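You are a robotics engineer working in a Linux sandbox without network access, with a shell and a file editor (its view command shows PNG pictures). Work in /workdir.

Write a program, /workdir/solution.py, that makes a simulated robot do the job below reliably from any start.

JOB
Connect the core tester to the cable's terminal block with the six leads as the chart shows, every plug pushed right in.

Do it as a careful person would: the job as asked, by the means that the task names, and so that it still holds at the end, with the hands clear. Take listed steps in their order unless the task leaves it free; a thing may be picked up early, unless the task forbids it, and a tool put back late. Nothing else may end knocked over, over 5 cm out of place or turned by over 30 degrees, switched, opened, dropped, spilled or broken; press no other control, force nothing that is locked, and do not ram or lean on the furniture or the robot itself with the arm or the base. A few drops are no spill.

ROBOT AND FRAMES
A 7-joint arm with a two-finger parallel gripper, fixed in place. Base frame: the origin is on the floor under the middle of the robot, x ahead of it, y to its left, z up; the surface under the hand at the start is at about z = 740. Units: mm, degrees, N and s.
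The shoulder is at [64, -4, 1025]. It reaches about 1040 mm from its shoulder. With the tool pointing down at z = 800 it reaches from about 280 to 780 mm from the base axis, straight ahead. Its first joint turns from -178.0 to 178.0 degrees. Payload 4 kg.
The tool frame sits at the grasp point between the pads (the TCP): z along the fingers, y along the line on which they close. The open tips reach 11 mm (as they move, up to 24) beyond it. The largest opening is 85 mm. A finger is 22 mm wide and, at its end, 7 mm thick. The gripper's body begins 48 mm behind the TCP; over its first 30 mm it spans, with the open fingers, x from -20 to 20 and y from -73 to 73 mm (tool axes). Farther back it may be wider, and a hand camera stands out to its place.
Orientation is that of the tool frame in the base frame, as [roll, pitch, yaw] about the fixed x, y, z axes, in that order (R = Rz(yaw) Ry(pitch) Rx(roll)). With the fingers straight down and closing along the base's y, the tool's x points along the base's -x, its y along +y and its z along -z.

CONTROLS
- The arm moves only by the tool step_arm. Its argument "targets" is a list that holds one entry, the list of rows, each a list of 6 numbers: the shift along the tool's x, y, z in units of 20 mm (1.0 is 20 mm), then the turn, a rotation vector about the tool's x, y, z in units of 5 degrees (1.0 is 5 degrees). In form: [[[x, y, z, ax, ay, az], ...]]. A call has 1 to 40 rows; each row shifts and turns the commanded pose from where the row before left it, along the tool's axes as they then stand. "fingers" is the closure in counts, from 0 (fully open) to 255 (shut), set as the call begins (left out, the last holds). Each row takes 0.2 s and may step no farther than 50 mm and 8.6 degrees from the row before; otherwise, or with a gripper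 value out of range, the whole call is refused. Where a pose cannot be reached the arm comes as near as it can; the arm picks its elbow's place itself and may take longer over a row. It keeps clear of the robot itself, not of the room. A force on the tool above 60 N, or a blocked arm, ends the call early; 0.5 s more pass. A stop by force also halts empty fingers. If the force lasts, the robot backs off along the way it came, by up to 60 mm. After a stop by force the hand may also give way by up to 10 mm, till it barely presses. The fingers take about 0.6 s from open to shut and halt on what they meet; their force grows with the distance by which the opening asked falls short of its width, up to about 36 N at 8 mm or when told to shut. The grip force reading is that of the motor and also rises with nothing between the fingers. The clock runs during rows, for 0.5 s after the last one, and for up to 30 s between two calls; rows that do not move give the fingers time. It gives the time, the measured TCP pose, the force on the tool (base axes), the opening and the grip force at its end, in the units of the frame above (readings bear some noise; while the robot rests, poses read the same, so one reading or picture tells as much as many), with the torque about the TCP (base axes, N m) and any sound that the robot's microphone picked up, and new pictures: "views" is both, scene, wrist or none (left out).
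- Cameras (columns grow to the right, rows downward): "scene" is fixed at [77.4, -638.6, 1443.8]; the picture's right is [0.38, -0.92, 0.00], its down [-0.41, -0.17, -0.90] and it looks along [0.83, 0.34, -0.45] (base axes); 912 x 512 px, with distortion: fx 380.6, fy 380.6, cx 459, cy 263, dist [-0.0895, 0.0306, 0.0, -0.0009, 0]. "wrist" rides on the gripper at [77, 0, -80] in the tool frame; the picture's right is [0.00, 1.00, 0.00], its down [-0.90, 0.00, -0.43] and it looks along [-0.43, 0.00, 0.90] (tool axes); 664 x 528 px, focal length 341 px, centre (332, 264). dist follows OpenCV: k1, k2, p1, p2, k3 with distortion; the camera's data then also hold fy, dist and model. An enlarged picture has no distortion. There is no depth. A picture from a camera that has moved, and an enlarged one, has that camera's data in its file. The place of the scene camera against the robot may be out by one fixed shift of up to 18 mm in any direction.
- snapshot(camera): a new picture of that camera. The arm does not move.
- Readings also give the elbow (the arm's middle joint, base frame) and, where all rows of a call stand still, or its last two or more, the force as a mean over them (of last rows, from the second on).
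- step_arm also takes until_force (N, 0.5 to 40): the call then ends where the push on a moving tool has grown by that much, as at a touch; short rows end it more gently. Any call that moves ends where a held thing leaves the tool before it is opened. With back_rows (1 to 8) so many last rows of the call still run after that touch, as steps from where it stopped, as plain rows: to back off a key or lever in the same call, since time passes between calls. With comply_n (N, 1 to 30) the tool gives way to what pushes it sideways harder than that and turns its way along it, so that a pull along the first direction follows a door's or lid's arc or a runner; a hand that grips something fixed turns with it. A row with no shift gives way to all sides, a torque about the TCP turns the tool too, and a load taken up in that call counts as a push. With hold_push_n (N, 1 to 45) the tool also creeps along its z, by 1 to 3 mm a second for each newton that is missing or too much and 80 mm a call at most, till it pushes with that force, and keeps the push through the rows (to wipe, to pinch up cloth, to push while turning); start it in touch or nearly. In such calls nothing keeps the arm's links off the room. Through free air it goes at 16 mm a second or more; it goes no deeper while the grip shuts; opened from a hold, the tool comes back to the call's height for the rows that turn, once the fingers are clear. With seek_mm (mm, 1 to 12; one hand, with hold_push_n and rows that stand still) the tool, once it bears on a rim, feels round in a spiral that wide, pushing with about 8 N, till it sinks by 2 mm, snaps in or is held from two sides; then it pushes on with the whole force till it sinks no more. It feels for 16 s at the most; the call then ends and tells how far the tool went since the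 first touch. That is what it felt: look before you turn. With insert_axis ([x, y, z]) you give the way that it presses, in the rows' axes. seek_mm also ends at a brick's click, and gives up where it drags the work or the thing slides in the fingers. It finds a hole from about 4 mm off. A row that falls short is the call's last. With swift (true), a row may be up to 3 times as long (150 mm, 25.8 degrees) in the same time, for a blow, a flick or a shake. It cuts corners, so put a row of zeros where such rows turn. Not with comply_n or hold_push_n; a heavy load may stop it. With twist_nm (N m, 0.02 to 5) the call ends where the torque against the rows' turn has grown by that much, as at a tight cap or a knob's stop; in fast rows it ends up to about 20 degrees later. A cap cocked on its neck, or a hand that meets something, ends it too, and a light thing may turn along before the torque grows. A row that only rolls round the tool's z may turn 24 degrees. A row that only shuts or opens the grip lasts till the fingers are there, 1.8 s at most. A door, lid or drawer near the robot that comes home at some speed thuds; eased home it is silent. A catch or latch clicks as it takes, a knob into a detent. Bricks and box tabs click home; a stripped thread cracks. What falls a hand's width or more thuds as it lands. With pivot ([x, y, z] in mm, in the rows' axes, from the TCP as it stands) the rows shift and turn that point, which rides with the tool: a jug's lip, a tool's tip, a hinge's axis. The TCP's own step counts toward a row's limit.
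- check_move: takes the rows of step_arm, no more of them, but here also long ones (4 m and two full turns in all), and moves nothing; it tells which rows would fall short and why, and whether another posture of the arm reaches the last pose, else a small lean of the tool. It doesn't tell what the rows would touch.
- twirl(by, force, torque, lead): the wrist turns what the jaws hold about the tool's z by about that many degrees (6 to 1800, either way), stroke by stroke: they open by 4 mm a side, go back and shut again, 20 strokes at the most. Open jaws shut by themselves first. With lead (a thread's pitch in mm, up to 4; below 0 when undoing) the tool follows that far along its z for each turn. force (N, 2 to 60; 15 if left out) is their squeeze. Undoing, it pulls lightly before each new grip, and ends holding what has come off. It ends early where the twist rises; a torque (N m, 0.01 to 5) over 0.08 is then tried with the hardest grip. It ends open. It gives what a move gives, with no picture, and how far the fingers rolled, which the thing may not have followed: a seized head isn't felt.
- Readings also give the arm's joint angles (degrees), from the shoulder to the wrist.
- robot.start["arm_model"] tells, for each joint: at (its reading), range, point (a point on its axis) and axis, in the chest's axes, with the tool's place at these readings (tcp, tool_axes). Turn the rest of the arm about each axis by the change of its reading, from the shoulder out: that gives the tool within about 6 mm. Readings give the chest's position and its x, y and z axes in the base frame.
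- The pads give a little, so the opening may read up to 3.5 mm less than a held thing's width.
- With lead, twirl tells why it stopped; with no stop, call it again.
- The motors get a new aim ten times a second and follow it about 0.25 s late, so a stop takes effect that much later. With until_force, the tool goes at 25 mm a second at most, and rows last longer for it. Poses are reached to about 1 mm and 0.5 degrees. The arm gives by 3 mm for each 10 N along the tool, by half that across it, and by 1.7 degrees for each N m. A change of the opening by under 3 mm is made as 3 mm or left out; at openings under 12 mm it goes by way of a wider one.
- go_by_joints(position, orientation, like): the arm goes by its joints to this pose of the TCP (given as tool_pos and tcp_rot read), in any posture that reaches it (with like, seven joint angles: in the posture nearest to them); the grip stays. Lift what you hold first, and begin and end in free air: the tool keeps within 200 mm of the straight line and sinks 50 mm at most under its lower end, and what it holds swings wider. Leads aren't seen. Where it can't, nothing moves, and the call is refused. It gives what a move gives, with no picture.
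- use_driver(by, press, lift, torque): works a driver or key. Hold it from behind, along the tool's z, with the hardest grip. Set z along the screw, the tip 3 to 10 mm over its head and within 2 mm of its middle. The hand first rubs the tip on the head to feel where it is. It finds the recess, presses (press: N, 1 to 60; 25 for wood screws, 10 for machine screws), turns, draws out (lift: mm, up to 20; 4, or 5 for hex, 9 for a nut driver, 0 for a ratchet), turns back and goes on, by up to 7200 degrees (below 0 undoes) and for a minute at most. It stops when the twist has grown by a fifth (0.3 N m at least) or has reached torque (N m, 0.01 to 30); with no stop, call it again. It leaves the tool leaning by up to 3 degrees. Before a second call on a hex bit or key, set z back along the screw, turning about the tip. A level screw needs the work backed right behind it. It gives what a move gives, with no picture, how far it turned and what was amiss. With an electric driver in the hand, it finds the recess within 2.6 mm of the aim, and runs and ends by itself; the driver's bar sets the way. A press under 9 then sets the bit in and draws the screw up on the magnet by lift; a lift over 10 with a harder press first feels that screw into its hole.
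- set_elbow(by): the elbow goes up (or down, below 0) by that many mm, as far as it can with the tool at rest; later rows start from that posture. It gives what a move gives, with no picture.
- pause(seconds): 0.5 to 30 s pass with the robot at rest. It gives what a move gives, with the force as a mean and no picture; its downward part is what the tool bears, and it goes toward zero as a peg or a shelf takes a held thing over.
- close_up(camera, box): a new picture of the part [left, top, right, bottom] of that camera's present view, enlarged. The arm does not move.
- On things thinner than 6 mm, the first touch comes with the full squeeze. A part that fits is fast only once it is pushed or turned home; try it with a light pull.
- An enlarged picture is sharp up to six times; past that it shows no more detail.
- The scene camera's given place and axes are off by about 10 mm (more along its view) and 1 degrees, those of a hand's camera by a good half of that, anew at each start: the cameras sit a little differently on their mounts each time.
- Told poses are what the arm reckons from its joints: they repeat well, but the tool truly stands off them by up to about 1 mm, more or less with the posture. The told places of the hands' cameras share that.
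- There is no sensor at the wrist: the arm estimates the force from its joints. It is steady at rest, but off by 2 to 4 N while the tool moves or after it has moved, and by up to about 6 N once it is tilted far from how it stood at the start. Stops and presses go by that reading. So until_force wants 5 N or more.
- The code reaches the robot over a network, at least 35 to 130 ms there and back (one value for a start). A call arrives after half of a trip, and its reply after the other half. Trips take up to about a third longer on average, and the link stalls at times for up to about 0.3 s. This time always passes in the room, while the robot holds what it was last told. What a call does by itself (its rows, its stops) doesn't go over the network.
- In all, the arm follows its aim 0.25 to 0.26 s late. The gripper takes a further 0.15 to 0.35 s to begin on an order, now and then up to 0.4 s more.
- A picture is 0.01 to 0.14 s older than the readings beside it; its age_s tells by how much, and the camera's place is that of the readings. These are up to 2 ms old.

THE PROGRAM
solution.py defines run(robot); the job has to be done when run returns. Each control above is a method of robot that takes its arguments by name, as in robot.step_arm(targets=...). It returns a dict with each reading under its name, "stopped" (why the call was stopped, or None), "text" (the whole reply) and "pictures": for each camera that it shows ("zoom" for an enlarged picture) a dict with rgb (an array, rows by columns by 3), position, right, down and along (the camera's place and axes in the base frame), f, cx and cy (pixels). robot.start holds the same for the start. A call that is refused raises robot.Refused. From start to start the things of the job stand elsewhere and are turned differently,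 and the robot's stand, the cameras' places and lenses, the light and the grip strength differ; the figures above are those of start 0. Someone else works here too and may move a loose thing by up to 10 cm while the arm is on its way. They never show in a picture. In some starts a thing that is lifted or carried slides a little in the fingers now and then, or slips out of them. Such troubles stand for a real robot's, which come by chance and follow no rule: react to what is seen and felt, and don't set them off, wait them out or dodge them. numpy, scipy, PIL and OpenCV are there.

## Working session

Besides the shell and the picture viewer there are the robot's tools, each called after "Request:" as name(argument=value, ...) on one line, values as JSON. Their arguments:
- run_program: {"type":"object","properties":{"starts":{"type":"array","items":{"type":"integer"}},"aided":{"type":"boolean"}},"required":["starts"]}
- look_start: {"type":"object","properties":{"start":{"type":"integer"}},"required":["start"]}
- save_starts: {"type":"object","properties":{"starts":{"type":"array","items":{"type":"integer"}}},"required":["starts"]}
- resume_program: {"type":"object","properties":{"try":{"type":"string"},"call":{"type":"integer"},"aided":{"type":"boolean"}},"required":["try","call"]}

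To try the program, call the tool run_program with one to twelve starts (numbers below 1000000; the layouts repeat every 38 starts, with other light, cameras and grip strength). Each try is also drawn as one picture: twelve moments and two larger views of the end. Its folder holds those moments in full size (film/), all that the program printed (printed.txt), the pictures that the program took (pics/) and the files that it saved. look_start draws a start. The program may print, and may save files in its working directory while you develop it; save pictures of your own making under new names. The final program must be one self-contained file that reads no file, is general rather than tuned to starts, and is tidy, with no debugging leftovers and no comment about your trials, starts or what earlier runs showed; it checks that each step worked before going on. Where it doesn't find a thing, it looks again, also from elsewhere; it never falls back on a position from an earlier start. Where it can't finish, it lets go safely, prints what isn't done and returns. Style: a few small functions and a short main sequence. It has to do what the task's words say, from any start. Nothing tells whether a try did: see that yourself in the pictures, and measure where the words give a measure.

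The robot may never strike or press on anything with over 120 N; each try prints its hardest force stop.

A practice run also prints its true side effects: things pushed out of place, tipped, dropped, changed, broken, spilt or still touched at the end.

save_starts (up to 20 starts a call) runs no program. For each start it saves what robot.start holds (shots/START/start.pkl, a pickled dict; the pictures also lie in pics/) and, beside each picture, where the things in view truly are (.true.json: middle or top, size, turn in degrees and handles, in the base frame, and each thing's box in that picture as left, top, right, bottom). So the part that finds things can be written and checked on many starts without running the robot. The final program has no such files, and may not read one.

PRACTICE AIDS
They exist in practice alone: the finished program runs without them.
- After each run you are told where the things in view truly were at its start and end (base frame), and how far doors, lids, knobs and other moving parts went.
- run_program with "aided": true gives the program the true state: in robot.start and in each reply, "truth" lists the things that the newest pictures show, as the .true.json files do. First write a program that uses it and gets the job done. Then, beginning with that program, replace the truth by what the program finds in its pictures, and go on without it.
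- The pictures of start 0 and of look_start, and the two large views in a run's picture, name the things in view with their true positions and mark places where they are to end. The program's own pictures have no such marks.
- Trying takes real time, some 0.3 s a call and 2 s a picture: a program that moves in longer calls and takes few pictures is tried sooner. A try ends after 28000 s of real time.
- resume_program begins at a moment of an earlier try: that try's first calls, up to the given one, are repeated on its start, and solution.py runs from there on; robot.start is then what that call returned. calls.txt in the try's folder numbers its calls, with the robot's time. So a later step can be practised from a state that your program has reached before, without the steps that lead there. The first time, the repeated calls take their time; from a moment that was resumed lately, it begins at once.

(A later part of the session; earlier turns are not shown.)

Request:
run_program(starts=[52,53,54,55,56,57,58,59,60,61,62,63], aided=true)

```text
start 52: the program ran to its end; ended at 47 s after 38 calls; force stops 0; side effects: none; picture: runs/009_start52/film.png
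truly, at the start (base frame, mm): red lead middle [129.0, 590.0, 743.0]; red plug middle [199.0, 719.0, 747.0], turned -36.0 degrees; red plug middle [230.0, 697.0, 747.0], turned -36.0 degrees; yellow lead middle [650.0, -47.0, 743.0]; yellow plug middle [665.0, 100.0, 747.0], turned -13.0 degrees; yellow plug middle [702.0, 91.0, 747.0], turned -13.0 degrees; green lead middle [492.0, 112.0, 743.0]; green plug middle [523.0, 256.0, 747.0], turned -20.0 degrees; green plug middle [559.0, 243.0, 747.0], turned -20.0 degrees; blue lead middle [102.0, 741.0, 743.0]; blue plug middle [181.0, 865.0, 747.0], turned -40.0 degrees; blue plug middle [210.0, 841.0, 747.0], turned -40.0 degrees; white lead middle [647.0, 176.0, 743.0]; white plug middle [690.0, 314.0, 747.0], turned -19.0 degrees; white plug middle [726.0, 301.0, 747.0], turned -19.0 degrees; orange lead middle [206.0, 381.0, 742.0]
truly, at the end (base frame, mm): red lead middle [129.0, 590.0, 743.0]; red plug middle [199.0, 719.0, 747.0], turned -36.0 degrees; red plug middle [230.0, 697.0, 747.0], turned -36.0 degrees; yellow lead middle [650.0, -47.0, 743.0]; yellow plug middle [665.0, 100.0, 747.0], turned -13.0 degrees; yellow plug middle [702.0, 91.0, 747.0], turned -13.0 degrees; green lead middle [492.0, 112.0, 743.0]; green plug middle [523.0, 256.0, 747.0], turned -20.0 degrees; green plug middle [559.0, 243.0, 747.0], turned -20.0 degrees; blue lead middle [102.0, 741.0, 743.0]; blue plug middle [181.0, 865.0, 747.0], turned -40.0 degrees; blue plug middle [210.0, 841.0, 747.0], turned -40.0 degrees; white lead middle [647.0, 176.0, 743.0]; white plug middle [690.0, 314.0, 747.0], turned -19.0 degrees; white plug middle [726.0, 301.0, 747.0], turned -19.0 degrees; orange lead middle [206.0, 381.0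, 742.0]
real 54

start 53: the program ran to its end; ended at 48 s after 38 calls; force stops 0; side effects: none; picture: runs/009_start53/film.png
truly, at the start (base frame, mm): red lead middle [146.0, 606.0, 744.0]; red plug middle [241.0, 717.0, 746.0], turned -44.0 degrees; red plug middle [267.0, 692.0, 746.0], turned -47.0 degrees; yellow lead middle [626.0, 91.0, 745.0]; yellow plug middle [739.0, 183.0, 747.0], turned 129.0 degrees; yellow plug middle [762.0, 139.0, 747.0], turned 107.0 degrees; green lead middle [541.0, 282.0, 743.0]; green plug middle [664.0, 365.0, 747.0], turned -71.0 degrees; green plug middle [677.0, 329.0, 747.0], turned -71.0 degrees; blue lead middle [127.0, 656.0, 744.0]; blue plug middle [191.0, 792.0, 747.0], turned -31.0 degrees; blue plug middle [216.0, 769.0, 747.0], turned -29.0 degrees; white lead middle [590.0, 171.0, 743.0]; white plug middle [694.0, 277.0, 747.0], turned -50.0 degrees; white plug middle [713.0, 246.0, 747.0], turned -56.0 degrees; orange lead middle [57.0, 516.0, 743.0]
truly, at the end (base frame, mm): red lead middle [146.0, 606.0, 744.0]; red plug middle [241.0, 717.0, 746.0], turned -44.0 degrees; red plug middle [267.0, 692.0, 746.0], turned -47.0 degrees; yellow lead middle [626.0, 91.0, 745.0]; yellow plug middle [739.0, 183.0, 747.0], turned 129.0 degrees; yellow plug middle [762.0, 139.0, 747.0], turned 107.0 degrees; green lead middle [541.0, 282.0, 743.0]; green plug middle [664.0, 365.0, 747.0], turned -71.0 degrees; green plug middle [677.0, 329.0, 747.0], turned -71.0 degrees; blue lead middle [127.0, 656.0, 744.0]; blue plug middle [191.0, 792.0, 747.0], turned -31.0 degrees; blue plug middle [216.0, 769.0, 747.0], turned -29.0 degrees; white lead middle [590.0, 171.0, 743.0]; white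 plug middle [694.0, 277.0, 747.0], turned -50.0 degrees; white plug middle [713.0, 246.0, 747.0], turned -56.0 degrees; orange lead middle [57.0, 516.0, 743.0]
real 48

start 54: the program ran to its end; ended at 71 s after 49 calls; force stops 0; side effects: none; picture: runs/009_start54/film.png
truly, at the start (base frame, mm): red lead middle [126.0, 647.0, 743.0]; red plug middle [225.0, 758.0, 747.0], turned -62.0 degrees; red plug middle [242.0, 725.0, 747.0], turned -62.0 degrees; yellow lead middle [656.0, 40.0, 747.0]; yellow plug middle [775.0, 126.0, 747.0], turned 125.0 degrees; yellow plug middle [794.0, 79.0, 747.0], turned 103.0 degrees; green lead middle [380.0, 135.0, 742.0]; green plug middle [483.0, 241.0, 747.0], turned -51.0 degrees; green plug middle [506.0, 211.0, 747.0], turned -51.0 degrees; blue lead middle [-76.0, 568.0, 742.0]; blue plug middle [44.0, 653.0, 747.0], turned -62.0 degrees; blue plug middle [62.0, 620.0, 747.0], turned -62.0 degrees; white lead middle [670.0, 113.0, 744.0]; white plug middle [743.0, 238.0, 746.0], turned -42.0 degrees; white plug middle [777.0, 218.0, 746.0], turned -35.0 degrees; orange lead middle [153.0, 412.0, 743.0]
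truly, at the end (base frame, mm): red lead middle [126.0, 647.0, 743.0]; red plug middle [225.0, 758.0, 747.0], turned -62.0 degrees; red plug middle [242.0, 725.0, 747.0], turned -62.0 degrees; yellow lead middle [656.0, 40.0, 747.0]; yellow plug middle [775.0, 126.0, 747.0], turned 125.0 degrees; yellow plug middle [794.0, 79.0, 747.0], turned 103.0 degrees; green lead middle [380.0, 135.0, 742.0]; green plug middle [483.0, 241.0, 747.0], turned -51.0 degrees; green plug middle [506.0, 211.0, 747.0], turned -51.0 degrees; blue lead middle [-76.0, 568.0, 742.0]; blue plug middle [44.0, 653.0, 747.0], turned -62.0 degrees; blue plug middle [62.0, 620.0, 747.0], turned -62.0 degrees; white lead middle [670.0, 113.0, 744.0]; white plug middle [743.0, 238.0, 746.0], turned -42.0 degrees; white plug middle [777.0, 218.0, 746.0], turned -35.0 degrees; orange lead middle [153.0, 412.0, 743.0]
real 72

start 55: the program ran to its end; ended at 45 s after 36 calls; force stops 0; side effects: none; picture: runs/009_start55/film.png
truly, at the start (base frame, mm): red lead middle [0.0, 526.0, 744.0]; red plug middle [106.0, 623.0, 747.0], turned -53.0 degrees; red plug middle [123.0, 608.0, 747.0], turned -56.0 degrees; yellow lead middle [645.0, 9.0, 743.0]; yellow plug middle [740.0, 121.0, 747.0], turned -47.0 degrees; yellow plug middle [765.0, 93.0, 747.0], turned -47.0 degrees; green lead middle [468.0, 28.0, 742.0]; green plug middle [528.0, 162.0, 747.0], turned -31.0 degrees; green plug middle [560.0, 142.0, 747.0], turned -31.0 degrees; blue lead middle [98.0, 693.0, 743.0]; blue plug middle [146.0, 828.0, 747.0], turned -18.0 degrees; blue plug middle [182.0, 816.0, 747.0], turned -18.0 degrees; white lead middle [619.0, 164.0, 743.0]; white plug middle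 [743.0, 244.0, 747.0], turned -65.0 degrees; white plug middle [759.0, 209.0, 747.0], turned -65.0 degrees; orange lead middle [80.0, 515.0, 743.0]
truly, at the end (base frame, mm): red lead middle [0.0, 526.0, 744.0]; red plug middle [106.0, 623.0, 747.0], turned -53.0 degrees; red plug middle [123.0, 608.0, 747.0], turned -56.0 degrees; yellow lead middle [645.0, 9.0, 743.0]; yellow plug middle [740.0, 121.0, 747.0], turned -47.0 degrees; yellow plug middle [765.0, 93.0, 747.0], turned -47.0 degrees; green lead middle [468.0, 28.0, 742.0]; green plug middle [528.0, 162.0, 747.0], turned -31.0 degrees; green plug middle [560.0, 142.0, 747.0], turned -31.0 degrees; blue lead middle [98.0, 693.0, 743.0]; blue plug middle [146.0, 828.0, 747.0], turned -18.0 degrees; blue plug middle [182.0, 816.0, 747.0], turned -18.0 degrees; white lead middle [619.0, 164.0, 743.0]; white plug middle [743.0, 244.0, 747.0], turned -65.0 degrees; white plug middle [759.0, 209.0, 747.0], turned -65.0 degrees; orange lead middle [80.0, 515.0, 743.0]
real 50

start 56: the program ran to its end; ended at 52 s after 43 calls; force stops 0; side effects: none; picture: runs/009_start56/film.png
truly, at the start (base frame, mm): red lead middle [500.0, 369.0, 743.0]; red plug middle [648.0, 385.0, 747.0], turned -105.0 degrees; red plug middle [639.0, 348.0, 747.0], turned -105.0 degrees; yellow lead middle [434.0, -483.0, 743.0]; yellow plug middle [564.0, -414.0, 747.0], turned -69.0 degrees; yellow plug middle [577.0, -450.0, 747.0], turned -69.0 degrees; green lead middle [323.0, -261.0, 743.0]; green plug middle [446.0, -180.0, 747.0], turned -64.0 degrees; green plug middle [462.0, -214.0, 747.0], turned -64.0 degrees; blue lead middle [289.0, 433.0, 741.0]; blue plug middle [436.0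, 428.0, 747.0], turned -99.0 degrees; blue plug middle [430.0, 391.0, 747.0], turned -99.0 degrees; white lead middle [482.0, -286.0, 743.0]; white plug middle [629.0, -308.0, 747.0], turned -120.0 degrees; white plug middle [610.0, -341.0, 747.0], turned -120.0 degrees; orange lead middle [335.0, 123.0, 743.0]
truly, at the end (base frame, mm): red lead middle [500.0, 369.0, 743.0]; red plug middle [648.0, 385.0, 747.0], turned -105.0 degrees; red plug middle [639.0, 348.0, 747.0], turned -105.0 degrees; yellow lead middle [434.0, -483.0, 743.0]; yellow plug middle [564.0, -414.0, 747.0], turned -69.0 degrees; yellow plug middle [577.0, -450.0, 747.0], turned -69.0 degrees; green lead middle [323.0, -261.0, 743.0]; white lead middle [482.0, -286.0, 743.0]; white plug middle [629.0, -308.0, 747.0], turned -120.0 degrees; white plug middle [610.0, -341.0, 747.0], turned -120.0 degrees; orange lead middle [335.0, 123.0, 743.0]
real 57

start 57: the program ran to its end; ended at 60 s after 41 calls; force stops 0; side effects: none; picture: runs/009_start57/film.png
truly, at the start (base frame, mm): red lead middle [530.0, 242.0, 745.0]; red plug middle [647.0, 322.0, 747.0], turned -55.0 degrees; red plug middle [669.0, 291.0, 747.0], turned -55.0 degrees; yellow lead middle [475.0, -512.0, 743.0]; yellow plug middle [588.0, -418.0, 747.0], turned -58.0 degrees; yellow plug middle [608.0, -451.0, 747.0], turned -58.0 degrees; green lead middle [352.0, -189.0, 743.0]; green plug middle [497.0, -214.0, 747.0], turned -107.0 degrees; green plug middle [486.0, -250.0, 747.0], turned -107.0 degrees; blue lead middle [438.0, 383.0, 743.0]; blue plug middle [546.0, 483.0, 747.0], turned -55.0 degrees; blue plug middle [568.0, 452.0, 747.0], turned -55.0 degrees; white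 lead middle [428.0, -321.0, 743.0]; white plug middle [572.0, -290.0, 747.0], turned -85.0 degrees; white plug middle [575.0, -328.0, 747.0], turned -85.0 degrees; orange lead middle [369.0, 226.0, 743.0]
truly, at the end (base frame, mm): red lead middle [530.0, 242.0, 745.0]; red plug middle [647.0, 322.0, 747.0], turned -55.0 degrees; red plug middle [669.0, 291.0, 747.0], turned -55.0 degrees; yellow lead middle [475.0, -512.0, 743.0]; yellow plug middle [588.0, -418.0, 747.0], turned -58.0 degrees; yellow plug middle [608.0, -451.0, 747.0], turned -58.0 degrees; green lead middle [352.0, -189.0, 743.0]; green plug middle [497.0, -214.0, 747.0], turned -107.0 degrees; green plug middle [486.0, -250.0, 747.0], turned -107.0 degrees; blue lead middle [438.0, 383.0, 743.0]; blue plug middle [546.0, 483.0, 747.0], turned -55.0 degrees; blue plug middle [568.0, 452.0, 747.0], turned -55.0 degrees; white lead middle [428.0, -321.0, 743.0]; white plug middle [572.0, -290.0, 747.0], turned -85.0 degrees; white plug middle [575.0, -328.0, 747.0], turned -85.0 degrees; orange lead middle [369.0, 226.0, 743.0]
real 59

start 58: the program ran to its end; ended at 60 s after 42 calls; force stops 0; side effects: none; picture: runs/009_start58/film.png
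truly, at the start (base frame, mm): red lead middle [510.0, 470.0, 743.0]; red plug middle [657.0, 470.0, 747.0], turned -97.0 degrees; red plug middle [652.0, 432.0, 747.0], turned -97.0 degrees; yellow lead middle [540.0, -341.0, 743.0]; yellow plug middle [654.0, -248.0, 747.0], turned -58.0 degrees; yellow plug middle [674.0, -280.0, 747.0], turned -58.0 degrees; green lead middle [290.0, -148.0, 742.0]; green plug middle [429.0, -100.0, 747.0], turned -78.0 degrees; green plug middle [437.0, -137.0, 747.0], turned -78.0 degrees; blue lead middle [307.0, 503.0, 742.0]; blue plug middle [452.0, 528.0, 747.0], turned -88.0 degrees; blue plug middle [453.0, 490.0, 747.0], turned -88.0 degrees; white lead middle [355.0, -252.0, 743.0]; white plug middle [499.0, -223.0, 747.0], turned -86.0 degrees; white plug middle [502.0, -261.0, 747.0], turned -86.0 degrees; orange lead middle [313.0, 303.0, 742.0]
truly, at the end (base frame, mm): red lead middle [510.0, 470.0, 743.0]; red plug middle [657.0, 470.0, 747.0], turned -97.0 degrees; red plug middle [652.0, 432.0, 747.0], turned -97.0 degrees; yellow lead middle [540.0, -341.0, 743.0]; yellow plug middle [654.0, -248.0, 747.0], turned -58.0 degrees; yellow plug middle [674.0, -280.0, 747.0], turned -58.0 degrees; green lead middle [290.0, -148.0, 742.0]; green plug middle [429.0, -100.0, 747.0], turned -78.0 degrees; green plug middle [437.0, -137.0, 747.0], turned -78.0 degrees; blue lead middle [307.0, 503.0, 742.0]; blue plug middle [452.0, 528.0, 747.0], turned -88.0 degrees; blue plug middle [453.0, 490.0, 747.0], turned -88.0 degrees; white lead middle [355.0, -252.0, 743.0]; white plug middle [499.0, -223.0, 747.0], turned -86.0 degrees; white plug middle [502.0, -261.0, 747.0], turned -86.0 degrees; orange lead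 middle [313.0, 303.0, 742.0]
real 59

start 59: the program ran to its end; ended at 47 s after 36 calls; force stops 0; side effects: none; picture: runs/009_start59/film.png
truly, at the start (base frame, mm): red lead middle [88.0, 489.0, 742.0]; red plug middle [172.0, 610.0, 747.0], turned -42.0 degrees; red plug middle [200.0, 585.0, 747.0], turned -42.0 degrees; yellow lead middle [784.0, 120.0, 743.0]; yellow plug middle [793.0, 267.0, 747.0], turned -11.0 degrees; yellow plug middle [831.0, 259.0, 747.0], turned -11.0 degrees; green lead middle [475.0, 82.0, 742.0]; green plug middle [502.0, 224.0, 747.0], turned -18.0 degrees; green plug middle [539.0, 216.0, 747.0], turned -24.0 degrees; blue lead middle [82.0, 726.0, 743.0]; blue plug middle [196.0, 818.0, 747.0], turned -58.0 degrees; blue plug middle [216.0, 786.0, 747.0], turned -58.0 degrees; white lead middle [539.0, 43.0, 743.0]; white plug middle [655.0, 141.0, 746.0], turned -53.0 degrees; white plug middle [668.0, 101.0, 746.0], turned -51.0 degrees; orange lead middle [199.0, 535.0, 743.0]
truly, at the end (base frame, mm): red lead middle [88.0, 489.0, 742.0]; red plug middle [172.0, 610.0, 747.0], turned -42.0 degrees; red plug middle [200.0, 585.0, 747.0], turned -42.0 degrees; yellow lead middle [784.0, 120.0, 743.0]; yellow plug middle [793.0, 267.0, 747.0], turned -11.0 degrees; yellow plug middle [831.0, 259.0, 747.0], turned -11.0 degrees; green lead middle [475.0, 82.0, 742.0]; green plug middle [502.0, 224.0, 747.0], turned -18.0 degrees; green plug middle [539.0, 216.0, 747.0], turned -24.0 degrees; blue lead middle [82.0, 726.0, 743.0]; blue plug middle [196.0, 818.0, 747.0], turned -58.0 degrees; blue plug middle [216.0, 786.0, 747.0], turned -58.0 degrees; white lead middle [539.0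, 43.0, 743.0]; white plug middle [655.0, 141.0, 746.0], turned -53.0 degrees; white plug middle [668.0, 101.0, 746.0], turned -51.0 degrees; orange lead middle [199.0, 535.0, 743.0]
real 49

start 60: the program ran to its end; ended at 63 s after 44 calls; force stops 0; side effects: none; picture: runs/009_start60/film.png
truly, at the start (base frame, mm): red lead middle [377.0, 313.0, 743.0]; red plug middle [528.0, 321.0, 747.0], turned -90.0 degrees; red plug middle [517.0, 283.0, 747.0], turned -98.0 degrees; yellow lead middle [505.0, -484.0, 743.0]; yellow plug middle [651.0, -501.0, 747.0], turned -104.0 degrees; yellow plug middle [642.0, -538.0, 747.0], turned -104.0 degrees; green lead middle [296.0, -177.0, 742.0]; green plug middle [442.0, -165.0, 747.0], turned -93.0 degrees; green plug middle [440.0, -202.0, 747.0], turned -93.0 degrees; blue lead middle [440.0, 374.0, 743.0]; blue plug middle [582.0, 412.0, 747.0], turned -83.0 degrees; blue plug middle [587.0, 374.0, 747.0], turned -83.0 degrees; white lead middle [494.0, -384.0, 743.0]; white plug middle [640.0, -366.0, 747.0], turned -90.0 degrees; white plug middle [640.0, -404.0, 747.0], turned -90.0 degrees; orange lead middle [374.0, 218.0, 743.0]
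truly, at the end (base frame, mm): red lead middle [377.0, 313.0, 743.0]; yellow lead middle [505.0, -484.0, 743.0]; yellow plug middle [651.0, -501.0, 747.0], turned -104.0 degrees; yellow plug middle [642.0, -538.0, 747.0], turned -104.0 degrees; green lead middle [296.0, -177.0, 742.0]; green plug middle [442.0, -165.0, 747.0], turned -93.0 degrees; green plug middle [440.0, -202.0, 747.0], turned -93.0 degrees; blue lead middle [440.0, 374.0, 743.0]; white lead middle [494.0, -384.0, 743.0]; white plug middle [640.0, -366.0, 747.0], turned -90.0 degrees; white plug middle [640.0, -404.0, 747.0], turned -90.0 degrees
real 65

start 61: the program ran to its end; ended at 50 s after 43 calls; force stops 0; side effects: none; picture: runs/009_start61/film.png
truly, at the start (base frame, mm): red lead middle [333.0, 427.0, 743.0]; red plug middle [478.0, 405.0, 747.0], turned -106.0 degrees; red plug middle [468.0, 368.0, 747.0], turned -106.0 degrees; yellow lead middle [519.0, -423.0, 743.0]; yellow plug middle [653.0, -361.0, 747.0], turned -73.0 degrees; yellow plug middle [664.0, -398.0, 747.0], turned -73.0 degrees; green lead middle [341.0, -258.0, 743.0]; green plug middle [458.0, -170.0, 747.0], turned -60.0 degrees; green plug middle [477.0, -203.0, 747.0], turned -60.0 degrees; blue lead middle [330.0, 555.0, 743.0]; blue plug middle [464.0, 494.0, 747.0], turned -122.0 degrees; blue plug middle [444.0, 462.0, 747.0], turned -122.0 degrees; white lead middle [495.0, -184.0, 745.0]; white plug middle [640.0, -214.0, 747.0], turned -124.0 degrees; white plug middle [618.0, -246.0, 747.0], turned -124.0 degrees; orange lead middle [300.0, 242.0, 742.0]
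truly, at the end (base frame, mm): red lead middle [333.0, 427.0, 743.0]; red plug middle [478.0, 405.0, 747.0], turned -106.0 degrees; red plug middle [468.0, 368.0, 747.0], turned -106.0 degrees; yellow lead middle [519.0, -423.0, 743.0]; yellow plug middle [653.0, -361.0, 747.0], turned -73.0 degrees; yellow plug middle [664.0, -398.0, 747.0], turned -73.0 degrees; green lead middle [341.0, -258.0, 743.0]; green plug middle [458.0, -170.0, 747.0], turned -60.0 degrees; green plug middle [477.0, -203.0, 747.0], turned -60.0 degrees; blue lead middle [330.0, 555.0, 743.0]; blue plug middle [464.0, 494.0, 747.0], turned -122.0 degrees; blue plug middle [444.0, 462.0, 747.0], turned -122.0 degrees; white lead middle [495.0, -184.0, 745.0]; white plug middle [640.0, -214.0, 747.0], turned -124.0 degrees; white plug middle [618.0, -246.0, 747.0], turned -124.0 degrees; orange lead middle [300.0, 242.0, 742.0]
real 55

start 62: the program ran to its end; ended at 70 s after 50 calls; force stops 0; side effects: none; picture: runs/009_start62/film.png
truly, at the start (base frame, mm): red lead middle [193.0, 615.0, 744.0]; red plug middle [208.0, 760.0, 747.0], turned -13.0 degrees; red plug middle [245.0, 752.0, 747.0], turned -13.0 degrees; yellow lead middle [639.0, 118.0, 743.0]; yellow plug middle [736.0, 229.0, 747.0], turned -49.0 degrees; yellow plug middle [762.0, 200.0, 747.0], turned -49.0 degrees; green lead middle [371.0, 173.0, 743.0]; green plug middle [504.0, 236.0, 747.0], turned -72.0 degrees; green plug middle [516.0, 200.0, 747.0], turned -72.0 degrees; blue lead middle [89.0, 572.0, 743.0]; blue plug middle [98.0, 717.0, 747.0], turned -10.0 degrees; blue plug middle [136.0, 713.0, 747.0], turned -11.0 degrees; white lead middle [533.0, 126.0, 743.0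]; white plug middle [665.0, 191.0, 747.0], turned -71.0 degrees; white plug middle [677.0, 155.0, 747.0], turned -72.0 degrees; orange lead middle [120.0, 467.0, 743.0]
truly, at the end (base frame, mm): red lead middle [193.0, 615.0, 744.0]; red plug middle [208.0, 760.0, 747.0], turned -13.0 degrees; red plug middle [245.0, 752.0, 747.0], turned -13.0 degrees; yellow lead middle [639.0, 118.0, 743.0]; yellow plug middle [736.0, 229.0, 747.0], turned -49.0 degrees; yellow plug middle [762.0, 200.0, 747.0], turned -49.0 degrees; green lead middle [371.0, 173.0, 743.0]; blue lead middle [89.0, 572.0, 743.0]; blue plug middle [98.0, 717.0, 747.0], turned -10.0 degrees; blue plug middle [136.0, 713.0, 747.0], turned -11.0 degrees; white lead middle [533.0, 126.0, 743.0]; white plug middle [665.0, 191.0, 747.0], turned -71.0 degrees; white plug middle [677.0, 155.0, 747.0], turned -72.0 degrees; orange lead middle [120.0, 467.0, 743.0]; orange plug middle [177.0, 603.0, 747.0], turned -28.0 degrees; orange plug middle [210.0, 584.0, 747.0], turned -31.0 degrees
real 73

start 63: the program ran to its end; ended at 52 s after 42 calls; force stops 0; side effects: none; picture: runs/009_start63/film.png
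truly, at the start (base frame, mm): red lead middle [9.0, 515.0, 743.0]; red plug middle [112.0, 620.0, 747.0], turned -52.0 degrees; red plug middle [136.0, 590.0, 747.0], turned -52.0 degrees; yellow lead middle [574.0, 18.0, 744.0]; yellow plug middle [702.0, 87.0, 747.0], turned -68.0 degrees; yellow plug middle [715.0, 59.0, 747.0], turned -62.0 degrees; green lead middle [652.0, 141.0, 743.0]; green plug middle [670.0, 285.0, 747.0], turned -14.0 degrees; green plug middle [710.0, 278.0, 747.0], turned -15.0 degrees; blue lead middle [-58.0, 599.0, 743.0]; blue plug middle [56.0, 692.0, 747.0], turned -58.0 degrees; blue plug middle [76.0, 660.0, 747.0], turned -58.0 degrees; white lead middle [595.0, 77.0, 744.0]; white plug middle [667.0, 206.0, 747.0], turned -39.0 degrees; white plug middle [697.0, 182.0, 747.0], turned -37.0 degrees; orange lead middle [148.0, 446.0, 743.0]
truly, at the end (base frame, mm): red lead middle [9.0, 515.0, 743.0]; red plug middle [112.0, 620.0, 747.0], turned -52.0 degrees; red plug middle [136.0, 590.0, 747.0], turned -52.0 degrees; yellow lead middle [574.0, 18.0, 744.0]; yellow plug middle [702.0, 87.0, 747.0], turned -68.0 degrees; yellow plug middle [715.0, 59.0, 747.0], turned -62.0 degrees; green lead middle [652.0, 141.0, 743.0]; green plug middle [670.0, 285.0, 747.0], turned -14.0 degrees; green plug middle [710.0, 278.0, 747.0], turned -15.0 degrees; blue lead middle [-58.0, 599.0, 743.0]; blue plug middle [56.0, 692.0, 747.0], turned -58.0 degrees; blue plug middle [76.0, 660.0, 747.0], turned -58.0 degrees; white lead middle [595.0, 77.0, 744.0]; white plug middle [667.0, 206.0, 747.0], turned -39.0 degrees; white plug middle [697.0, 182.0, 747.0], turned -37.0 degrees; orange lead middle [148.0, 446.0, 743.0]
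real 52
```

Request:
run_program(starts=[64,65,66,67,68,69,70,71,72,73,74,75], aided=true)

```text
start 64: the program ran to its end; ended at 38 s after 36 calls; force stops 0; side effects: none; picture: runs/010_start64/film.png
truly, at the start (base frame, mm): red lead middle [392.0, 550.0, 744.0]; red plug middle [533.0, 504.0, 747.0], turned -107.0 degrees; red plug middle [518.0, 483.0, 747.0], turned -109.0 degrees; yellow lead middle [544.0, -311.0, 743.0]; yellow plug middle [691.0, -304.0, 747.0], turned -95.0 degrees; yellow plug middle [688.0, -342.0, 747.0], turned -95.0 degrees; green lead middle [396.0, -107.0, 743.0]; green plug middle [526.0, -40.0, 747.0], turned -70.0 degrees; green plug middle [539.0, -76.0, 747.0], turned -70.0 degrees; blue lead middle [480.0, 574.0, 743.0]; blue plug middle [624.0, 613.0, 747.0], turned -83.0 degrees; blue plug middle [626.0, 576.0, 747.0], turned -83.0 degrees; white lead middle [522.0, -193.0, 743.0]; white plug middle [663.0, -151.0, 747.0], turned -81.0 degrees; white plug middle [669.0, -189.0, 747.0], turned -81.0 degrees; orange lead middle [401.0, 344.0, 743.0]
truly, at the end (base frame, mm): red lead middle [392.0, 550.0, 744.0]; red plug middle [533.0, 504.0, 747.0], turned -107.0 degrees; red plug middle [518.0, 483.0, 747.0], turned -109.0 degrees; yellow lead middle [544.0, -311.0, 743.0]; yellow plug middle [691.0, -304.0, 747.0], turned -95.0 degrees; yellow plug middle [688.0, -342.0, 747.0], turned -95.0 degrees; green lead middle [396.0, -107.0, 743.0]; green plug middle [526.0, -40.0, 747.0], turned -70.0 degrees; green plug middle [539.0, -76.0, 747.0], turned -70.0 degrees; blue lead middle [480.0, 574.0, 743.0]; blue plug middle [624.0, 613.0, 747.0], turned -83.0 degrees; blue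 plug middle [626.0, 576.0, 747.0], turned -83.0 degrees; white lead middle [522.0, -193.0, 743.0]; white plug middle [663.0, -151.0, 747.0], turned -81.0 degrees; white plug middle [669.0, -189.0, 747.0], turned -81.0 degrees; orange lead middle [401.0, 344.0, 743.0]
real 39

start 65: the program ran to its end; ended at 69 s after 49 calls; force stops 0; side effects: none; picture: runs/010_start65/film.png
truly, at the start (base frame, mm): red lead middle [29.0, 602.0, 743.0]; red plug middle [125.0, 714.0, 747.0], turned -48.0 degrees; red plug middle [150.0, 686.0, 747.0], turned -48.0 degrees; yellow lead middle [641.0, 147.0, 743.0]; yellow plug middle [773.0, 215.0, 747.0], turned -81.0 degrees; yellow plug middle [779.0, 177.0, 747.0], turned -81.0 degrees; green lead middle [470.0, 143.0, 743.0]; green plug middle [545.0, 260.0, 747.0], turned -44.0 degrees; green plug middle [579.0, 250.0, 747.0], turned -45.0 degrees; blue lead middle [54.0, 703.0, 743.0]; blue plug middle [119.0, 828.0, 747.0], turned -22.0 degrees; blue plug middle [154.0, 814.0, 747.0], turned -22.0 degrees; white lead middle [514.0, 129.0, 744.0]; white plug middle [634.0, 218.0, 746.0], turned -59.0 degrees; white plug middle [646.0, 184.0, 746.0], turned -59.0 degrees; orange lead middle [137.0, 647.0, 743.0]
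truly, at the end (base frame, mm): red lead middle [29.0, 602.0, 743.0]; red plug middle [125.0, 714.0, 747.0], turned -48.0 degrees; red plug middle [150.0, 686.0, 747.0], turned -48.0 degrees; yellow lead middle [641.0, 147.0, 743.0]; yellow plug middle [773.0, 215.0, 747.0], turned -81.0 degrees; yellow plug middle [779.0, 177.0, 747.0], turned -81.0 degrees; green lead middle [470.0, 143.0, 743.0]; green plug middle [545.0, 260.0, 747.0], turned -44.0 degrees; green plug middle [579.0, 250.0, 747.0], turned -45.0 degrees; blue lead middle [54.0, 703.0, 743.0]; blue plug middle [119.0, 828.0, 747.0], turned -22.0 degrees; blue plug middle [154.0, 814.0, 747.0], turned -22.0 degrees; white lead middle [514.0, 129.0, 744.0]; white plug middle [634.0, 218.0, 746.0], turned -59.0 degrees; white plug middle [646.0, 184.0, 746.0], turned -59.0 degrees; orange lead middle [137.0, 647.0, 743.0]
real 66

start 66: the program ran to its end; ended at 62 s after 44 calls; force stops 0; side effects: none; picture: runs/010_start66/film.png
truly, at the start (base frame, mm): red lead middle [501.0, 340.0, 743.0]; red plug middle [647.0, 357.0, 747.0], turned -90.0 degrees; red plug middle [647.0, 319.0, 747.0], turned -90.0 degrees; yellow lead middle [295.0, -420.0, 742.0]; yellow plug middle [442.0, -423.0, 747.0], turned -98.0 degrees; yellow plug middle [436.0, -461.0, 747.0], turned -98.0 degrees; green lead middle [549.0, -233.0, 743.0]; green plug middle [696.0, -256.0, 747.0], turned -122.0 degrees; green plug middle [676.0, -288.0, 747.0], turned -122.0 degrees; blue lead middle [526.0, 477.0, 743.0]; blue plug middle [672.0, 485.0, 747.0], turned -94.0 degrees; blue plug middle [670.0, 447.0, 747.0], turned -94.0 degrees; white lead middle [473.0, -384.0, 743.0];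 white plug middle [617.0, -355.0, 747.0], turned -86.0 degrees; white plug middle [619.0, -393.0, 747.0], turned -86.0 degrees; orange lead middle [361.0, 314.0, 743.0]
truly, at the end (base frame, mm): red lead middle [501.0, 340.0, 743.0]; red plug middle [647.0, 357.0, 747.0], turned -90.0 degrees; red plug middle [647.0, 319.0, 747.0], turned -90.0 degrees; yellow lead middle [295.0, -420.0, 742.0]; yellow plug middle [442.0, -423.0, 747.0], turned -98.0 degrees; yellow plug middle [436.0, -461.0, 747.0], turned -98.0 degrees; green lead middle [549.0, -233.0, 743.0]; green plug middle [696.0, -256.0, 747.0], turned -122.0 degrees; green plug middle [676.0, -288.0, 747.0], turned -122.0 degrees; blue plug middle [670.0, 447.0, 747.0], turned -94.0 degrees; white lead middle [473.0, -384.0, 743.0]; white plug middle [617.0, -355.0, 747.0], turned -86.0 degrees; white plug middle [619.0, -393.0, 747.0], turned -86.0 degrees; orange lead middle [361.0, 314.0, 743.0]; orange plug middle [492.0, 247.0, 747.0], turned -125.0 degrees; orange plug middle [470.0, 215.0, 747.0], turned -125.0 degrees
real 63

start 67: the program ran to its end; ended at 47 s after 39 calls; force stops 0; side effects: none; picture: runs/010_start67/film.png
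truly, at the start (base frame, mm): red lead middle [36.0, 482.0, 743.0]; red plug middle [55.0, 628.0, 747.0], turned -15.0 degrees; red plug middle [92.0, 618.0, 747.0], turned -15.0 degrees; yellow lead middle [707.0, 21.0, 743.0]; yellow plug middle [714.0, 167.0, 747.0], turned -10.0 degrees; yellow plug middle [752.0, 160.0, 747.0], turned -10.0 degrees; green lead middle [415.0, 107.0, 743.0]; green plug middle [436.0, 252.0, 747.0], turned -16.0 degrees; green plug middle [473.0, 242.0, 747.0], turned -16.0 degrees; blue lead middle [-27.0, 655.0, 743.0]; blue plug middle [49.0, 781.0, 747.0], turned -39.0 degrees; blue plug middle [79.0, 757.0, 747.0], turned -39.0 degrees; white lead middle [588.0, 154.0, 743.0]; white plug middle [666.0, 279.0, 747.0], turned -39.0 degrees; white plug middle [695.0, 254.0, 747.0], turned -39.0 degrees; orange lead middle [155.0, 391.0, 743.0]
truly, at the end (base frame, mm): red lead middle [36.0, 482.0, 743.0]; red plug middle [55.0, 628.0, 747.0], turned -15.0 degrees; red plug middle [92.0, 618.0, 747.0], turned -15.0 degrees; yellow lead middle [707.0, 21.0, 743.0]; yellow plug middle [714.0, 167.0, 747.0], turned -10.0 degrees; yellow plug middle [752.0, 160.0, 747.0], turned -10.0 degrees; green lead middle [415.0, 107.0, 743.0]; green plug middle [436.0, 252.0, 747.0], turned -16.0 degrees; green plug middle [473.0, 242.0, 747.0], turned -16.0 degrees; blue lead middle [-27.0, 655.0, 743.0]; blue plug middle [49.0, 781.0, 747.0], turned -39.0 degrees; blue plug middle [79.0, 757.0, 747.0], turned -39.0 degrees; white lead middle [588.0, 154.0, 743.0]; white plug middle [666.0, 279.0, 747.0], turned -39.0 degrees; white plug middle [695.0, 254.0, 747.0], turned -39.0 degrees; orange lead middle [155.0, 391.0, 743.0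]
real 48

start 68: the program ran to its end; ended at 31 s after 40 calls; force stops 0; side effects: none; picture: runs/010_start68/film.png
truly, at the start (base frame, mm): red lead middle [124.0, 628.0, 743.0]; red plug middle [227.0, 736.0, 747.0], turned -52.0 degrees; red plug middle [248.0, 701.0, 747.0], turned -44.0 degrees; yellow lead middle [748.0, 4.0, 743.0]; yellow plug middle [774.0, 149.0, 747.0], turned -18.0 degrees; yellow plug middle [811.0, 137.0, 747.0], turned -18.0 degrees; green lead middle [466.0, 93.0, 742.0]; green plug middle [540.0, 220.0, 747.0], turned -38.0 degrees; green plug middle [570.0, 197.0, 747.0], turned -38.0 degrees; blue lead middle [92.0, 566.0, 744.0]; blue plug middle [103.0, 713.0, 747.0], turned -12.0 degrees; blue plug middle [137.0, 704.0, 747.0], turned -11.0 degrees; white lead middle [645.0, 176.0, 743.0]; white plug middle [723.0, 300.0, 747.0], turned -40.0 degrees; white plug middle [752.0, 276.0, 747.0], turned -40.0 degrees; orange lead middle [220.0, 349.0, 742.0]
truly, at the end (base frame, mm): red lead middle [124.0, 628.0, 743.0]; red plug middle [227.0, 736.0, 747.0], turned -52.0 degrees; red plug middle [248.0, 701.0, 747.0], turned -44.0 degrees; yellow lead middle [748.0, 4.0, 743.0]; yellow plug middle [774.0, 149.0, 747.0], turned -18.0 degrees; yellow plug middle [811.0, 137.0, 747.0], turned -18.0 degrees; green lead middle [466.0, 93.0, 742.0]; green plug middle [540.0, 220.0, 747.0], turned -38.0 degrees; green plug middle [570.0, 197.0, 747.0], turned -38.0 degrees; blue lead middle [92.0, 566.0, 744.0]; blue plug middle [103.0, 713.0, 747.0], turned -12.0 degrees; blue plug middle [137.0, 704.0, 747.0], turned -11.0 degrees; white lead middle [645.0, 176.0, 743.0]; white plug middle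 [723.0, 300.0, 747.0], turned -40.0 degrees; white plug middle [752.0, 276.0, 747.0], turned -40.0 degrees; orange lead middle [220.0, 349.0, 742.0]
real 40

start 69: the program ran to its end; ended at 62 s after 40 calls; force stops 0; side effects: none; picture: runs/010_start69/film.png
truly, at the start (base frame, mm): red lead middle [461.0, 425.0, 743.0]; red plug middle [607.0, 414.0, 747.0], turned -103.0 degrees; red plug middle [599.0, 377.0, 747.0], turned -102.0 degrees; yellow lead middle [517.0, -342.0, 743.0]; yellow plug middle [633.0, -249.0, 747.0], turned -69.0 degrees; yellow plug middle [647.0, -284.0, 747.0], turned -69.0 degrees; green lead middle [354.0, -213.0, 743.0]; green plug middle [496.0, -172.0, 747.0], turned -81.0 degrees; green plug middle [500.0, -212.0, 747.0], turned -81.0 degrees; blue lead middle [356.0, 423.0, 745.0]; blue plug middle [481.0, 505.0, 746.0], turned -66.0 degrees; blue plug middle [497.0, 463.0, 747.0], turned -67.0 degrees; white lead middle [361.0, -275.0, 743.0]; white plug middle [502.0, -290.0, 747.0], turned -102.0 degrees; white plug middle [505.0, -321.0, 747.0], turned -103.0 degrees; orange lead middle [354.0, 172.0, 743.0]
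truly, at the end (base frame, mm): red lead middle [461.0, 425.0, 743.0]; red plug middle [607.0, 414.0, 747.0], turned -103.0 degrees; red plug middle [599.0, 377.0, 747.0], turned -102.0 degrees; yellow lead middle [517.0, -342.0, 743.0]; yellow plug middle [633.0, -249.0, 747.0], turned -69.0 degrees; yellow plug middle [647.0, -284.0, 747.0], turned -69.0 degrees; green lead middle [354.0, -213.0, 743.0]; green plug middle [496.0, -172.0, 747.0], turned -81.0 degrees; green plug middle [500.0, -212.0, 747.0], turned -81.0 degrees; blue lead middle [356.0, 423.0, 745.0]; blue plug middle [481.0, 505.0, 746.0], turned -66.0 degrees; blue plug middle [497.0, 463.0, 747.0], turned -67.0 degrees; white lead middle [361.0, -275.0, 743.0]; white plug middle [502.0, -290.0, 747.0], turned -102.0 degrees; white plug middle [505.0, -321.0, 747.0], turned -103.0 degrees; orange lead middle [354.0, 172.0, 743.0]
real 54

start 70: the program ran to its end; ended at 61 s after 43 calls; force stops 0; side effects: none; picture: runs/010_start70/film.png
truly, at the start (base frame, mm): red lead middle [492.0, 276.0, 743.0]; red plug middle [638.0, 294.0, 747.0], turned -90.0 degrees; red plug middle [638.0, 256.0, 747.0], turned -90.0 degrees; yellow lead middle [506.0, -327.0, 743.0]; yellow plug middle [654.0, -317.0, 747.0], turned -94.0 degrees; yellow plug middle [650.0, -355.0, 747.0], turned -94.0 degrees; green lead middle [315.0, -280.0, 743.0]; green plug middle [441.0, -204.0, 747.0], turned -62.0 degrees; green plug middle [448.0, -223.0, 747.0], turned -65.0 degrees; blue lead middle [307.0, 391.0, 742.0]; blue plug middle [447.0, 436.0, 747.0], turned -80.0 degrees; blue plug middle [454.0, 399.0, 747.0], turned -80.0 degrees; white lead middle [412.0, -306.0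, 743.0]; white plug middle [561.0, -288.0, 747.0], turned -87.0 degrees; white plug middle [554.0, -318.0, 747.0], turned -88.0 degrees; orange lead middle [322.0, 206.0, 743.0]
truly, at the end (base frame, mm): red lead middle [492.0, 276.0, 743.0]; red plug middle [638.0, 294.0, 747.0], turned -90.0 degrees; red plug middle [638.0, 256.0, 747.0], turned -90.0 degrees; yellow lead middle [506.0, -327.0, 743.0]; green lead middle [315.0, -280.0, 743.0]; green plug middle [441.0, -204.0, 747.0], turned -62.0 degrees; green plug middle [448.0, -223.0, 747.0], turned -65.0 degrees; blue lead middle [307.0, 391.0, 742.0]; blue plug middle [447.0, 436.0, 747.0], turned -80.0 degrees; blue plug middle [454.0, 399.0, 747.0], turned -80.0 degrees; white lead middle [412.0, -306.0, 743.0]; orange lead middle [322.0, 206.0, 743.0]; orange plug middle [456.0, 266.0, 747.0], turned -74.0 degrees; orange plug middle [467.0, 229.0, 747.0], turned -74.0 degrees; chart middle [791.0, 170.0, 933.0], turned -87.0 degrees
real 59

start 71: the program ran to its end; ended at 54 s after 44 calls; force stops 0; side effects: none; picture: runs/010_start71/film.png
truly, at the start (base frame, mm): red lead middle [71.0, 596.0, 743.0]; red plug middle [209.0, 648.0, 747.0], turned -76.0 degrees; red plug middle [218.0, 611.0, 747.0], turned -76.0 degrees; yellow lead middle [725.0, 201.0, 743.0]; yellow plug middle [805.0, 319.0, 747.0], turned -74.0 degrees; yellow plug middle [815.0, 283.0, 747.0], turned -74.0 degrees; green lead middle [516.0, 213.0, 743.0]; green plug middle [627.0, 309.0, 747.0], turned -56.0 degrees; green plug middle [648.0, 278.0, 747.0], turned -56.0 degrees; blue lead middle [145.0, 709.0, 743.0]; blue plug middle [273.0, 782.0, 747.0], turned -68.0 degrees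; blue plug middle [287.0, 747.0, 747.0], turned -68.0 degrees; white lead middle [572.0, 109.0, 743.0]; white plug middle [673.0, 216.0, 747.0], turned -50.0 degrees; white plug middle [697.0, 187.0, 747.0], turned -50.0 degrees; orange lead middle [190.0, 551.0, 743.0]
truly, at the end (base frame, mm): red lead middle [71.0, 596.0, 743.0]; red plug middle [209.0, 648.0, 747.0], turned -76.0 degrees; red plug middle [218.0, 611.0, 747.0], turned -76.0 degrees; yellow lead middle [725.0, 201.0, 743.0]; yellow plug middle [805.0, 319.0, 747.0], turned -74.0 degrees; yellow plug middle [815.0, 283.0, 747.0], turned -74.0 degrees; green lead middle [516.0, 213.0, 743.0]; green plug middle [627.0, 309.0, 747.0], turned -56.0 degrees; green plug middle [648.0, 278.0, 747.0], turned -56.0 degrees; blue lead middle [145.0, 709.0, 743.0]; blue plug middle [273.0, 782.0, 747.0], turned -68.0 degrees; blue plug middle [287.0, 747.0, 747.0], turned -68.0 degrees; white lead middle [572.0, 109.0, 743.0]; white plug middle [673.0, 216.0, 747.0], turned -50.0 degrees; white plug middle [697.0, 187.0, 747.0], turned -50.0 degrees; orange lead middle [190.0, 551.0, 743.0]
real 55

start 72: the program ran to its end; ended at 43 s after 36 calls; force stops 0; side effects: none; picture: runs/010_start72/film.png
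truly, at the start (base frame, mm): red lead middle [14.0, 776.0, 743.0]; red plug middle [134.0, 860.0, 747.0], turned -62.0 degrees; red plug middle [152.0, 826.0, 747.0], turned -62.0 degrees; yellow lead middle [631.0, 81.0, 743.0]; yellow plug middle [678.0, 221.0, 747.0], turned -26.0 degrees; yellow plug middle [713.0, 204.0, 747.0], turned -26.0 degrees; green lead middle [286.0, 264.0, 743.0]; green plug middle [409.0, 344.0, 747.0], turned -64.0 degrees; green plug middle [426.0, 310.0, 747.0], turned -64.0 degrees; blue lead middle [-119.0, 748.0, 743.0]; blue plug middle [15.0, 811.0, 747.0], turned -71.0 degrees; blue plug middle [26.0, 773.0, 747.0], turned -73.0 degrees; white lead middle [538.0, 265.0, 743.0]; white plug middle [606.0, 395.0, 747.0], turned -35.0 degrees; white plug middle [637.0, 373.0, 747.0], turned -35.0 degrees; orange lead middle [85.0, 433.0, 743.0]
truly, at the end (base frame, mm): red lead middle [14.0, 776.0, 743.0]; red plug middle [134.0, 860.0, 747.0], turned -62.0 degrees; red plug middle [152.0, 826.0, 747.0], turned -62.0 degrees; yellow lead middle [631.0, 81.0, 743.0]; yellow plug middle [678.0, 221.0, 747.0], turned -26.0 degrees; yellow plug middle [713.0, 204.0, 747.0], turned -26.0 degrees; green lead middle [286.0, 264.0, 743.0]; green plug middle [409.0, 344.0, 747.0], turned -64.0 degrees; green plug middle [426.0, 310.0, 747.0], turned -64.0 degrees; blue lead middle [-119.0, 748.0, 743.0]; blue plug middle [15.0, 811.0, 747.0], turned -71.0 degrees; blue plug middle [26.0, 773.0, 747.0], turned -73.0 degrees; white lead middle [538.0, 265.0, 743.0]; white plug middle [606.0, 395.0, 747.0], turned -35.0 degrees; white plug middle [637.0, 373.0, 747.0], turned -35.0 degrees; orange lead middle [85.0, 433.0, 743.0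]
real 47

start 73: the program ran to its end; ended at 63 s after 46 calls; force stops 0; side effects: none; picture: runs/010_start73/film.png
truly, at the start (base frame, mm): red lead middle [364.0, 537.0, 742.0]; red plug middle [509.0, 513.0, 747.0], turned -107.0 degrees; red plug middle [498.0, 477.0, 747.0], turned -107.0 degrees; yellow lead middle [525.0, -260.0, 743.0]; yellow plug middle [672.0, -246.0, 747.0], turned -92.0 degrees; yellow plug middle [670.0, -284.0, 747.0], turned -92.0 degrees; green lead middle [410.0, -42.0, 743.0]; green plug middle [553.0, -76.0, 747.0], turned -111.0 degrees; green plug middle [539.0, -111.0, 747.0], turned -111.0 degrees; blue lead middle [409.0, 605.0, 743.0]; blue plug middle [555.0, 614.0, 747.0], turned -94.0 degrees; blue plug middle [553.0, 576.0, 747.0], turned -94.0 degrees; white lead middle [485.0, -131.0, 743.0]; white plug middle [630.0, -152.0, 747.0], turned -106.0 degrees; white plug middle [620.0, -189.0, 747.0], turned -106.0 degrees; orange lead middle [411.0, 291.0, 743.0]
truly, at the end (base frame, mm): red lead middle [364.0, 537.0, 742.0]; red plug middle [509.0, 513.0, 747.0], turned -107.0 degrees; red plug middle [498.0, 477.0, 747.0], turned -107.0 degrees; yellow lead middle [525.0, -260.0, 743.0]; yellow plug middle [672.0, -246.0, 747.0], turned -92.0 degrees; yellow plug middle [670.0, -284.0, 747.0], turned -92.0 degrees; green lead middle [410.0, -42.0, 743.0]; green plug middle [553.0, -76.0, 747.0], turned -111.0 degrees; green plug middle [539.0, -111.0, 747.0], turned -111.0 degrees; blue lead middle [409.0, 605.0, 743.0]; blue plug middle [555.0, 614.0, 747.0], turned -94.0 degrees; blue plug middle [553.0, 576.0, 747.0], turned -94.0 degrees; white lead middle [485.0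, -131.0, 743.0]; white plug middle [630.0, -152.0, 747.0], turned -106.0 degrees; white plug middle [620.0, -189.0, 747.0], turned -106.0 degrees; orange lead middle [411.0, 291.0, 743.0]
real 66

start 74: the program ran to its end; ended at 63 s after 43 calls; force stops 0; side effects: none; picture: runs/010_start74/film.png
truly, at the start (base frame, mm): red lead middle [389.0, 375.0, 743.0]; red plug middle [531.0, 411.0, 747.0], turned -83.0 degrees; red plug middle [536.0, 373.0, 747.0], turned -83.0 degrees; yellow lead middle [543.0, -452.0, 743.0]; yellow plug middle [660.0, -363.0, 747.0], turned -60.0 degrees; yellow plug middle [679.0, -396.0, 747.0], turned -60.0 degrees; green lead middle [358.0, -153.0, 743.0]; green plug middle [497.0, -103.0, 747.0], turned -78.0 degrees; green plug middle [505.0, -141.0, 747.0], turned -78.0 degrees; blue lead middle [454.0, 562.0, 743.0]; blue plug middle [595.0, 520.0, 747.0], turned -114.0 degrees; blue plug middle [580.0, 485.0, 747.0], turned -114.0 degrees; white lead middle [464.0, -231.0, 743.0]; white plug middle [608.0, -258.0, 747.0], turned -108.0 degrees; white plug middle [596.0, -294.0, 747.0], turned -108.0 degrees; orange lead middle [349.0, 260.0, 743.0]
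truly, at the end (base frame, mm): red lead middle [389.0, 375.0, 743.0]; red plug middle [531.0, 411.0, 747.0], turned -83.0 degrees; red plug middle [536.0, 373.0, 747.0], turned -83.0 degrees; yellow lead middle [543.0, -452.0, 743.0]; yellow plug middle [660.0, -363.0, 747.0], turned -60.0 degrees; yellow plug middle [679.0, -396.0, 747.0], turned -60.0 degrees; green lead middle [358.0, -153.0, 743.0]; green plug middle [497.0, -103.0, 747.0], turned -78.0 degrees; green plug middle [505.0, -141.0, 747.0], turned -78.0 degrees; blue lead middle [454.0, 562.0, 743.0]; blue plug middle [595.0, 520.0, 747.0], turned -114.0 degrees; blue plug middle [580.0, 485.0, 747.0], turned -114.0 degrees; white lead middle [464.0, -231.0, 743.0]; white plug middle [608.0, -258.0, 747.0], turned -108.0 degrees; white plug middle [596.0, -294.0, 747.0], turned -108.0 degrees; orange lead middle [349.0, 260.0, 743.0]
real 64

start 75: the program ran to its end; ended at 54 s after 41 calls; force stops 0; side effects: none; picture: runs/010_start75/film.png
truly, at the start (base frame, mm): red lead middle [218.0, 589.0, 745.0]; red plug middle [306.0, 704.0, 747.0], turned -40.0 degrees; red plug middle [335.0, 680.0, 747.0], turned -40.0 degrees; yellow lead middle [640.0, -15.0, 744.0]; yellow plug middle [744.0, 89.0, 747.0], turned -49.0 degrees; yellow plug middle [760.0, 65.0, 746.0], turned -51.0 degrees; green lead middle [485.0, 23.0, 743.0]; green plug middle [488.0, 170.0, 747.0], turned -9.0 degrees; green plug middle [526.0, 164.0, 747.0], turned -9.0 degrees; blue lead middle [124.0, 659.0, 743.0]; blue plug middle [219.0, 772.0, 747.0], turned -47.0 degrees; blue plug middle [244.0, 744.0, 747.0], turned -47.0 degrees; white lead middle [611.0, -31.0, 745.0];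 white plug middle [645.0, 115.0, 746.0], turned -19.0 degrees; white plug middle [667.0, 100.0, 746.0], turned -16.0 degrees; orange lead middle [210.0, 482.0, 743.0]
truly, at the end (base frame, mm): red lead middle [218.0, 589.0, 745.0]; red plug middle [306.0, 704.0, 747.0], turned -40.0 degrees; red plug middle [335.0, 680.0, 747.0], turned -40.0 degrees; yellow lead middle [640.0, -15.0, 744.0]; yellow plug middle [744.0, 89.0, 747.0], turned -49.0 degrees; yellow plug middle [760.0, 65.0, 746.0], turned -51.0 degrees; green lead middle [485.0, 23.0, 743.0]; green plug middle [488.0, 170.0, 747.0], turned -9.0 degrees; green plug middle [526.0, 164.0, 747.0], turned -9.0 degrees; blue lead middle [124.0, 659.0, 743.0]; blue plug middle [219.0, 772.0, 747.0], turned -47.0 degrees; blue plug middle [244.0, 744.0, 747.0], turned -47.0 degrees; white lead middle [611.0, -31.0, 745.0]; white plug middle [645.0, 115.0, 746.0], turned -19.0 degrees; white plug middle [667.0, 100.0, 746.0], turned -16.0 degrees; orange plug middle [246.0, 624.0, 747.0], turned -22.0 degrees
real 50
```

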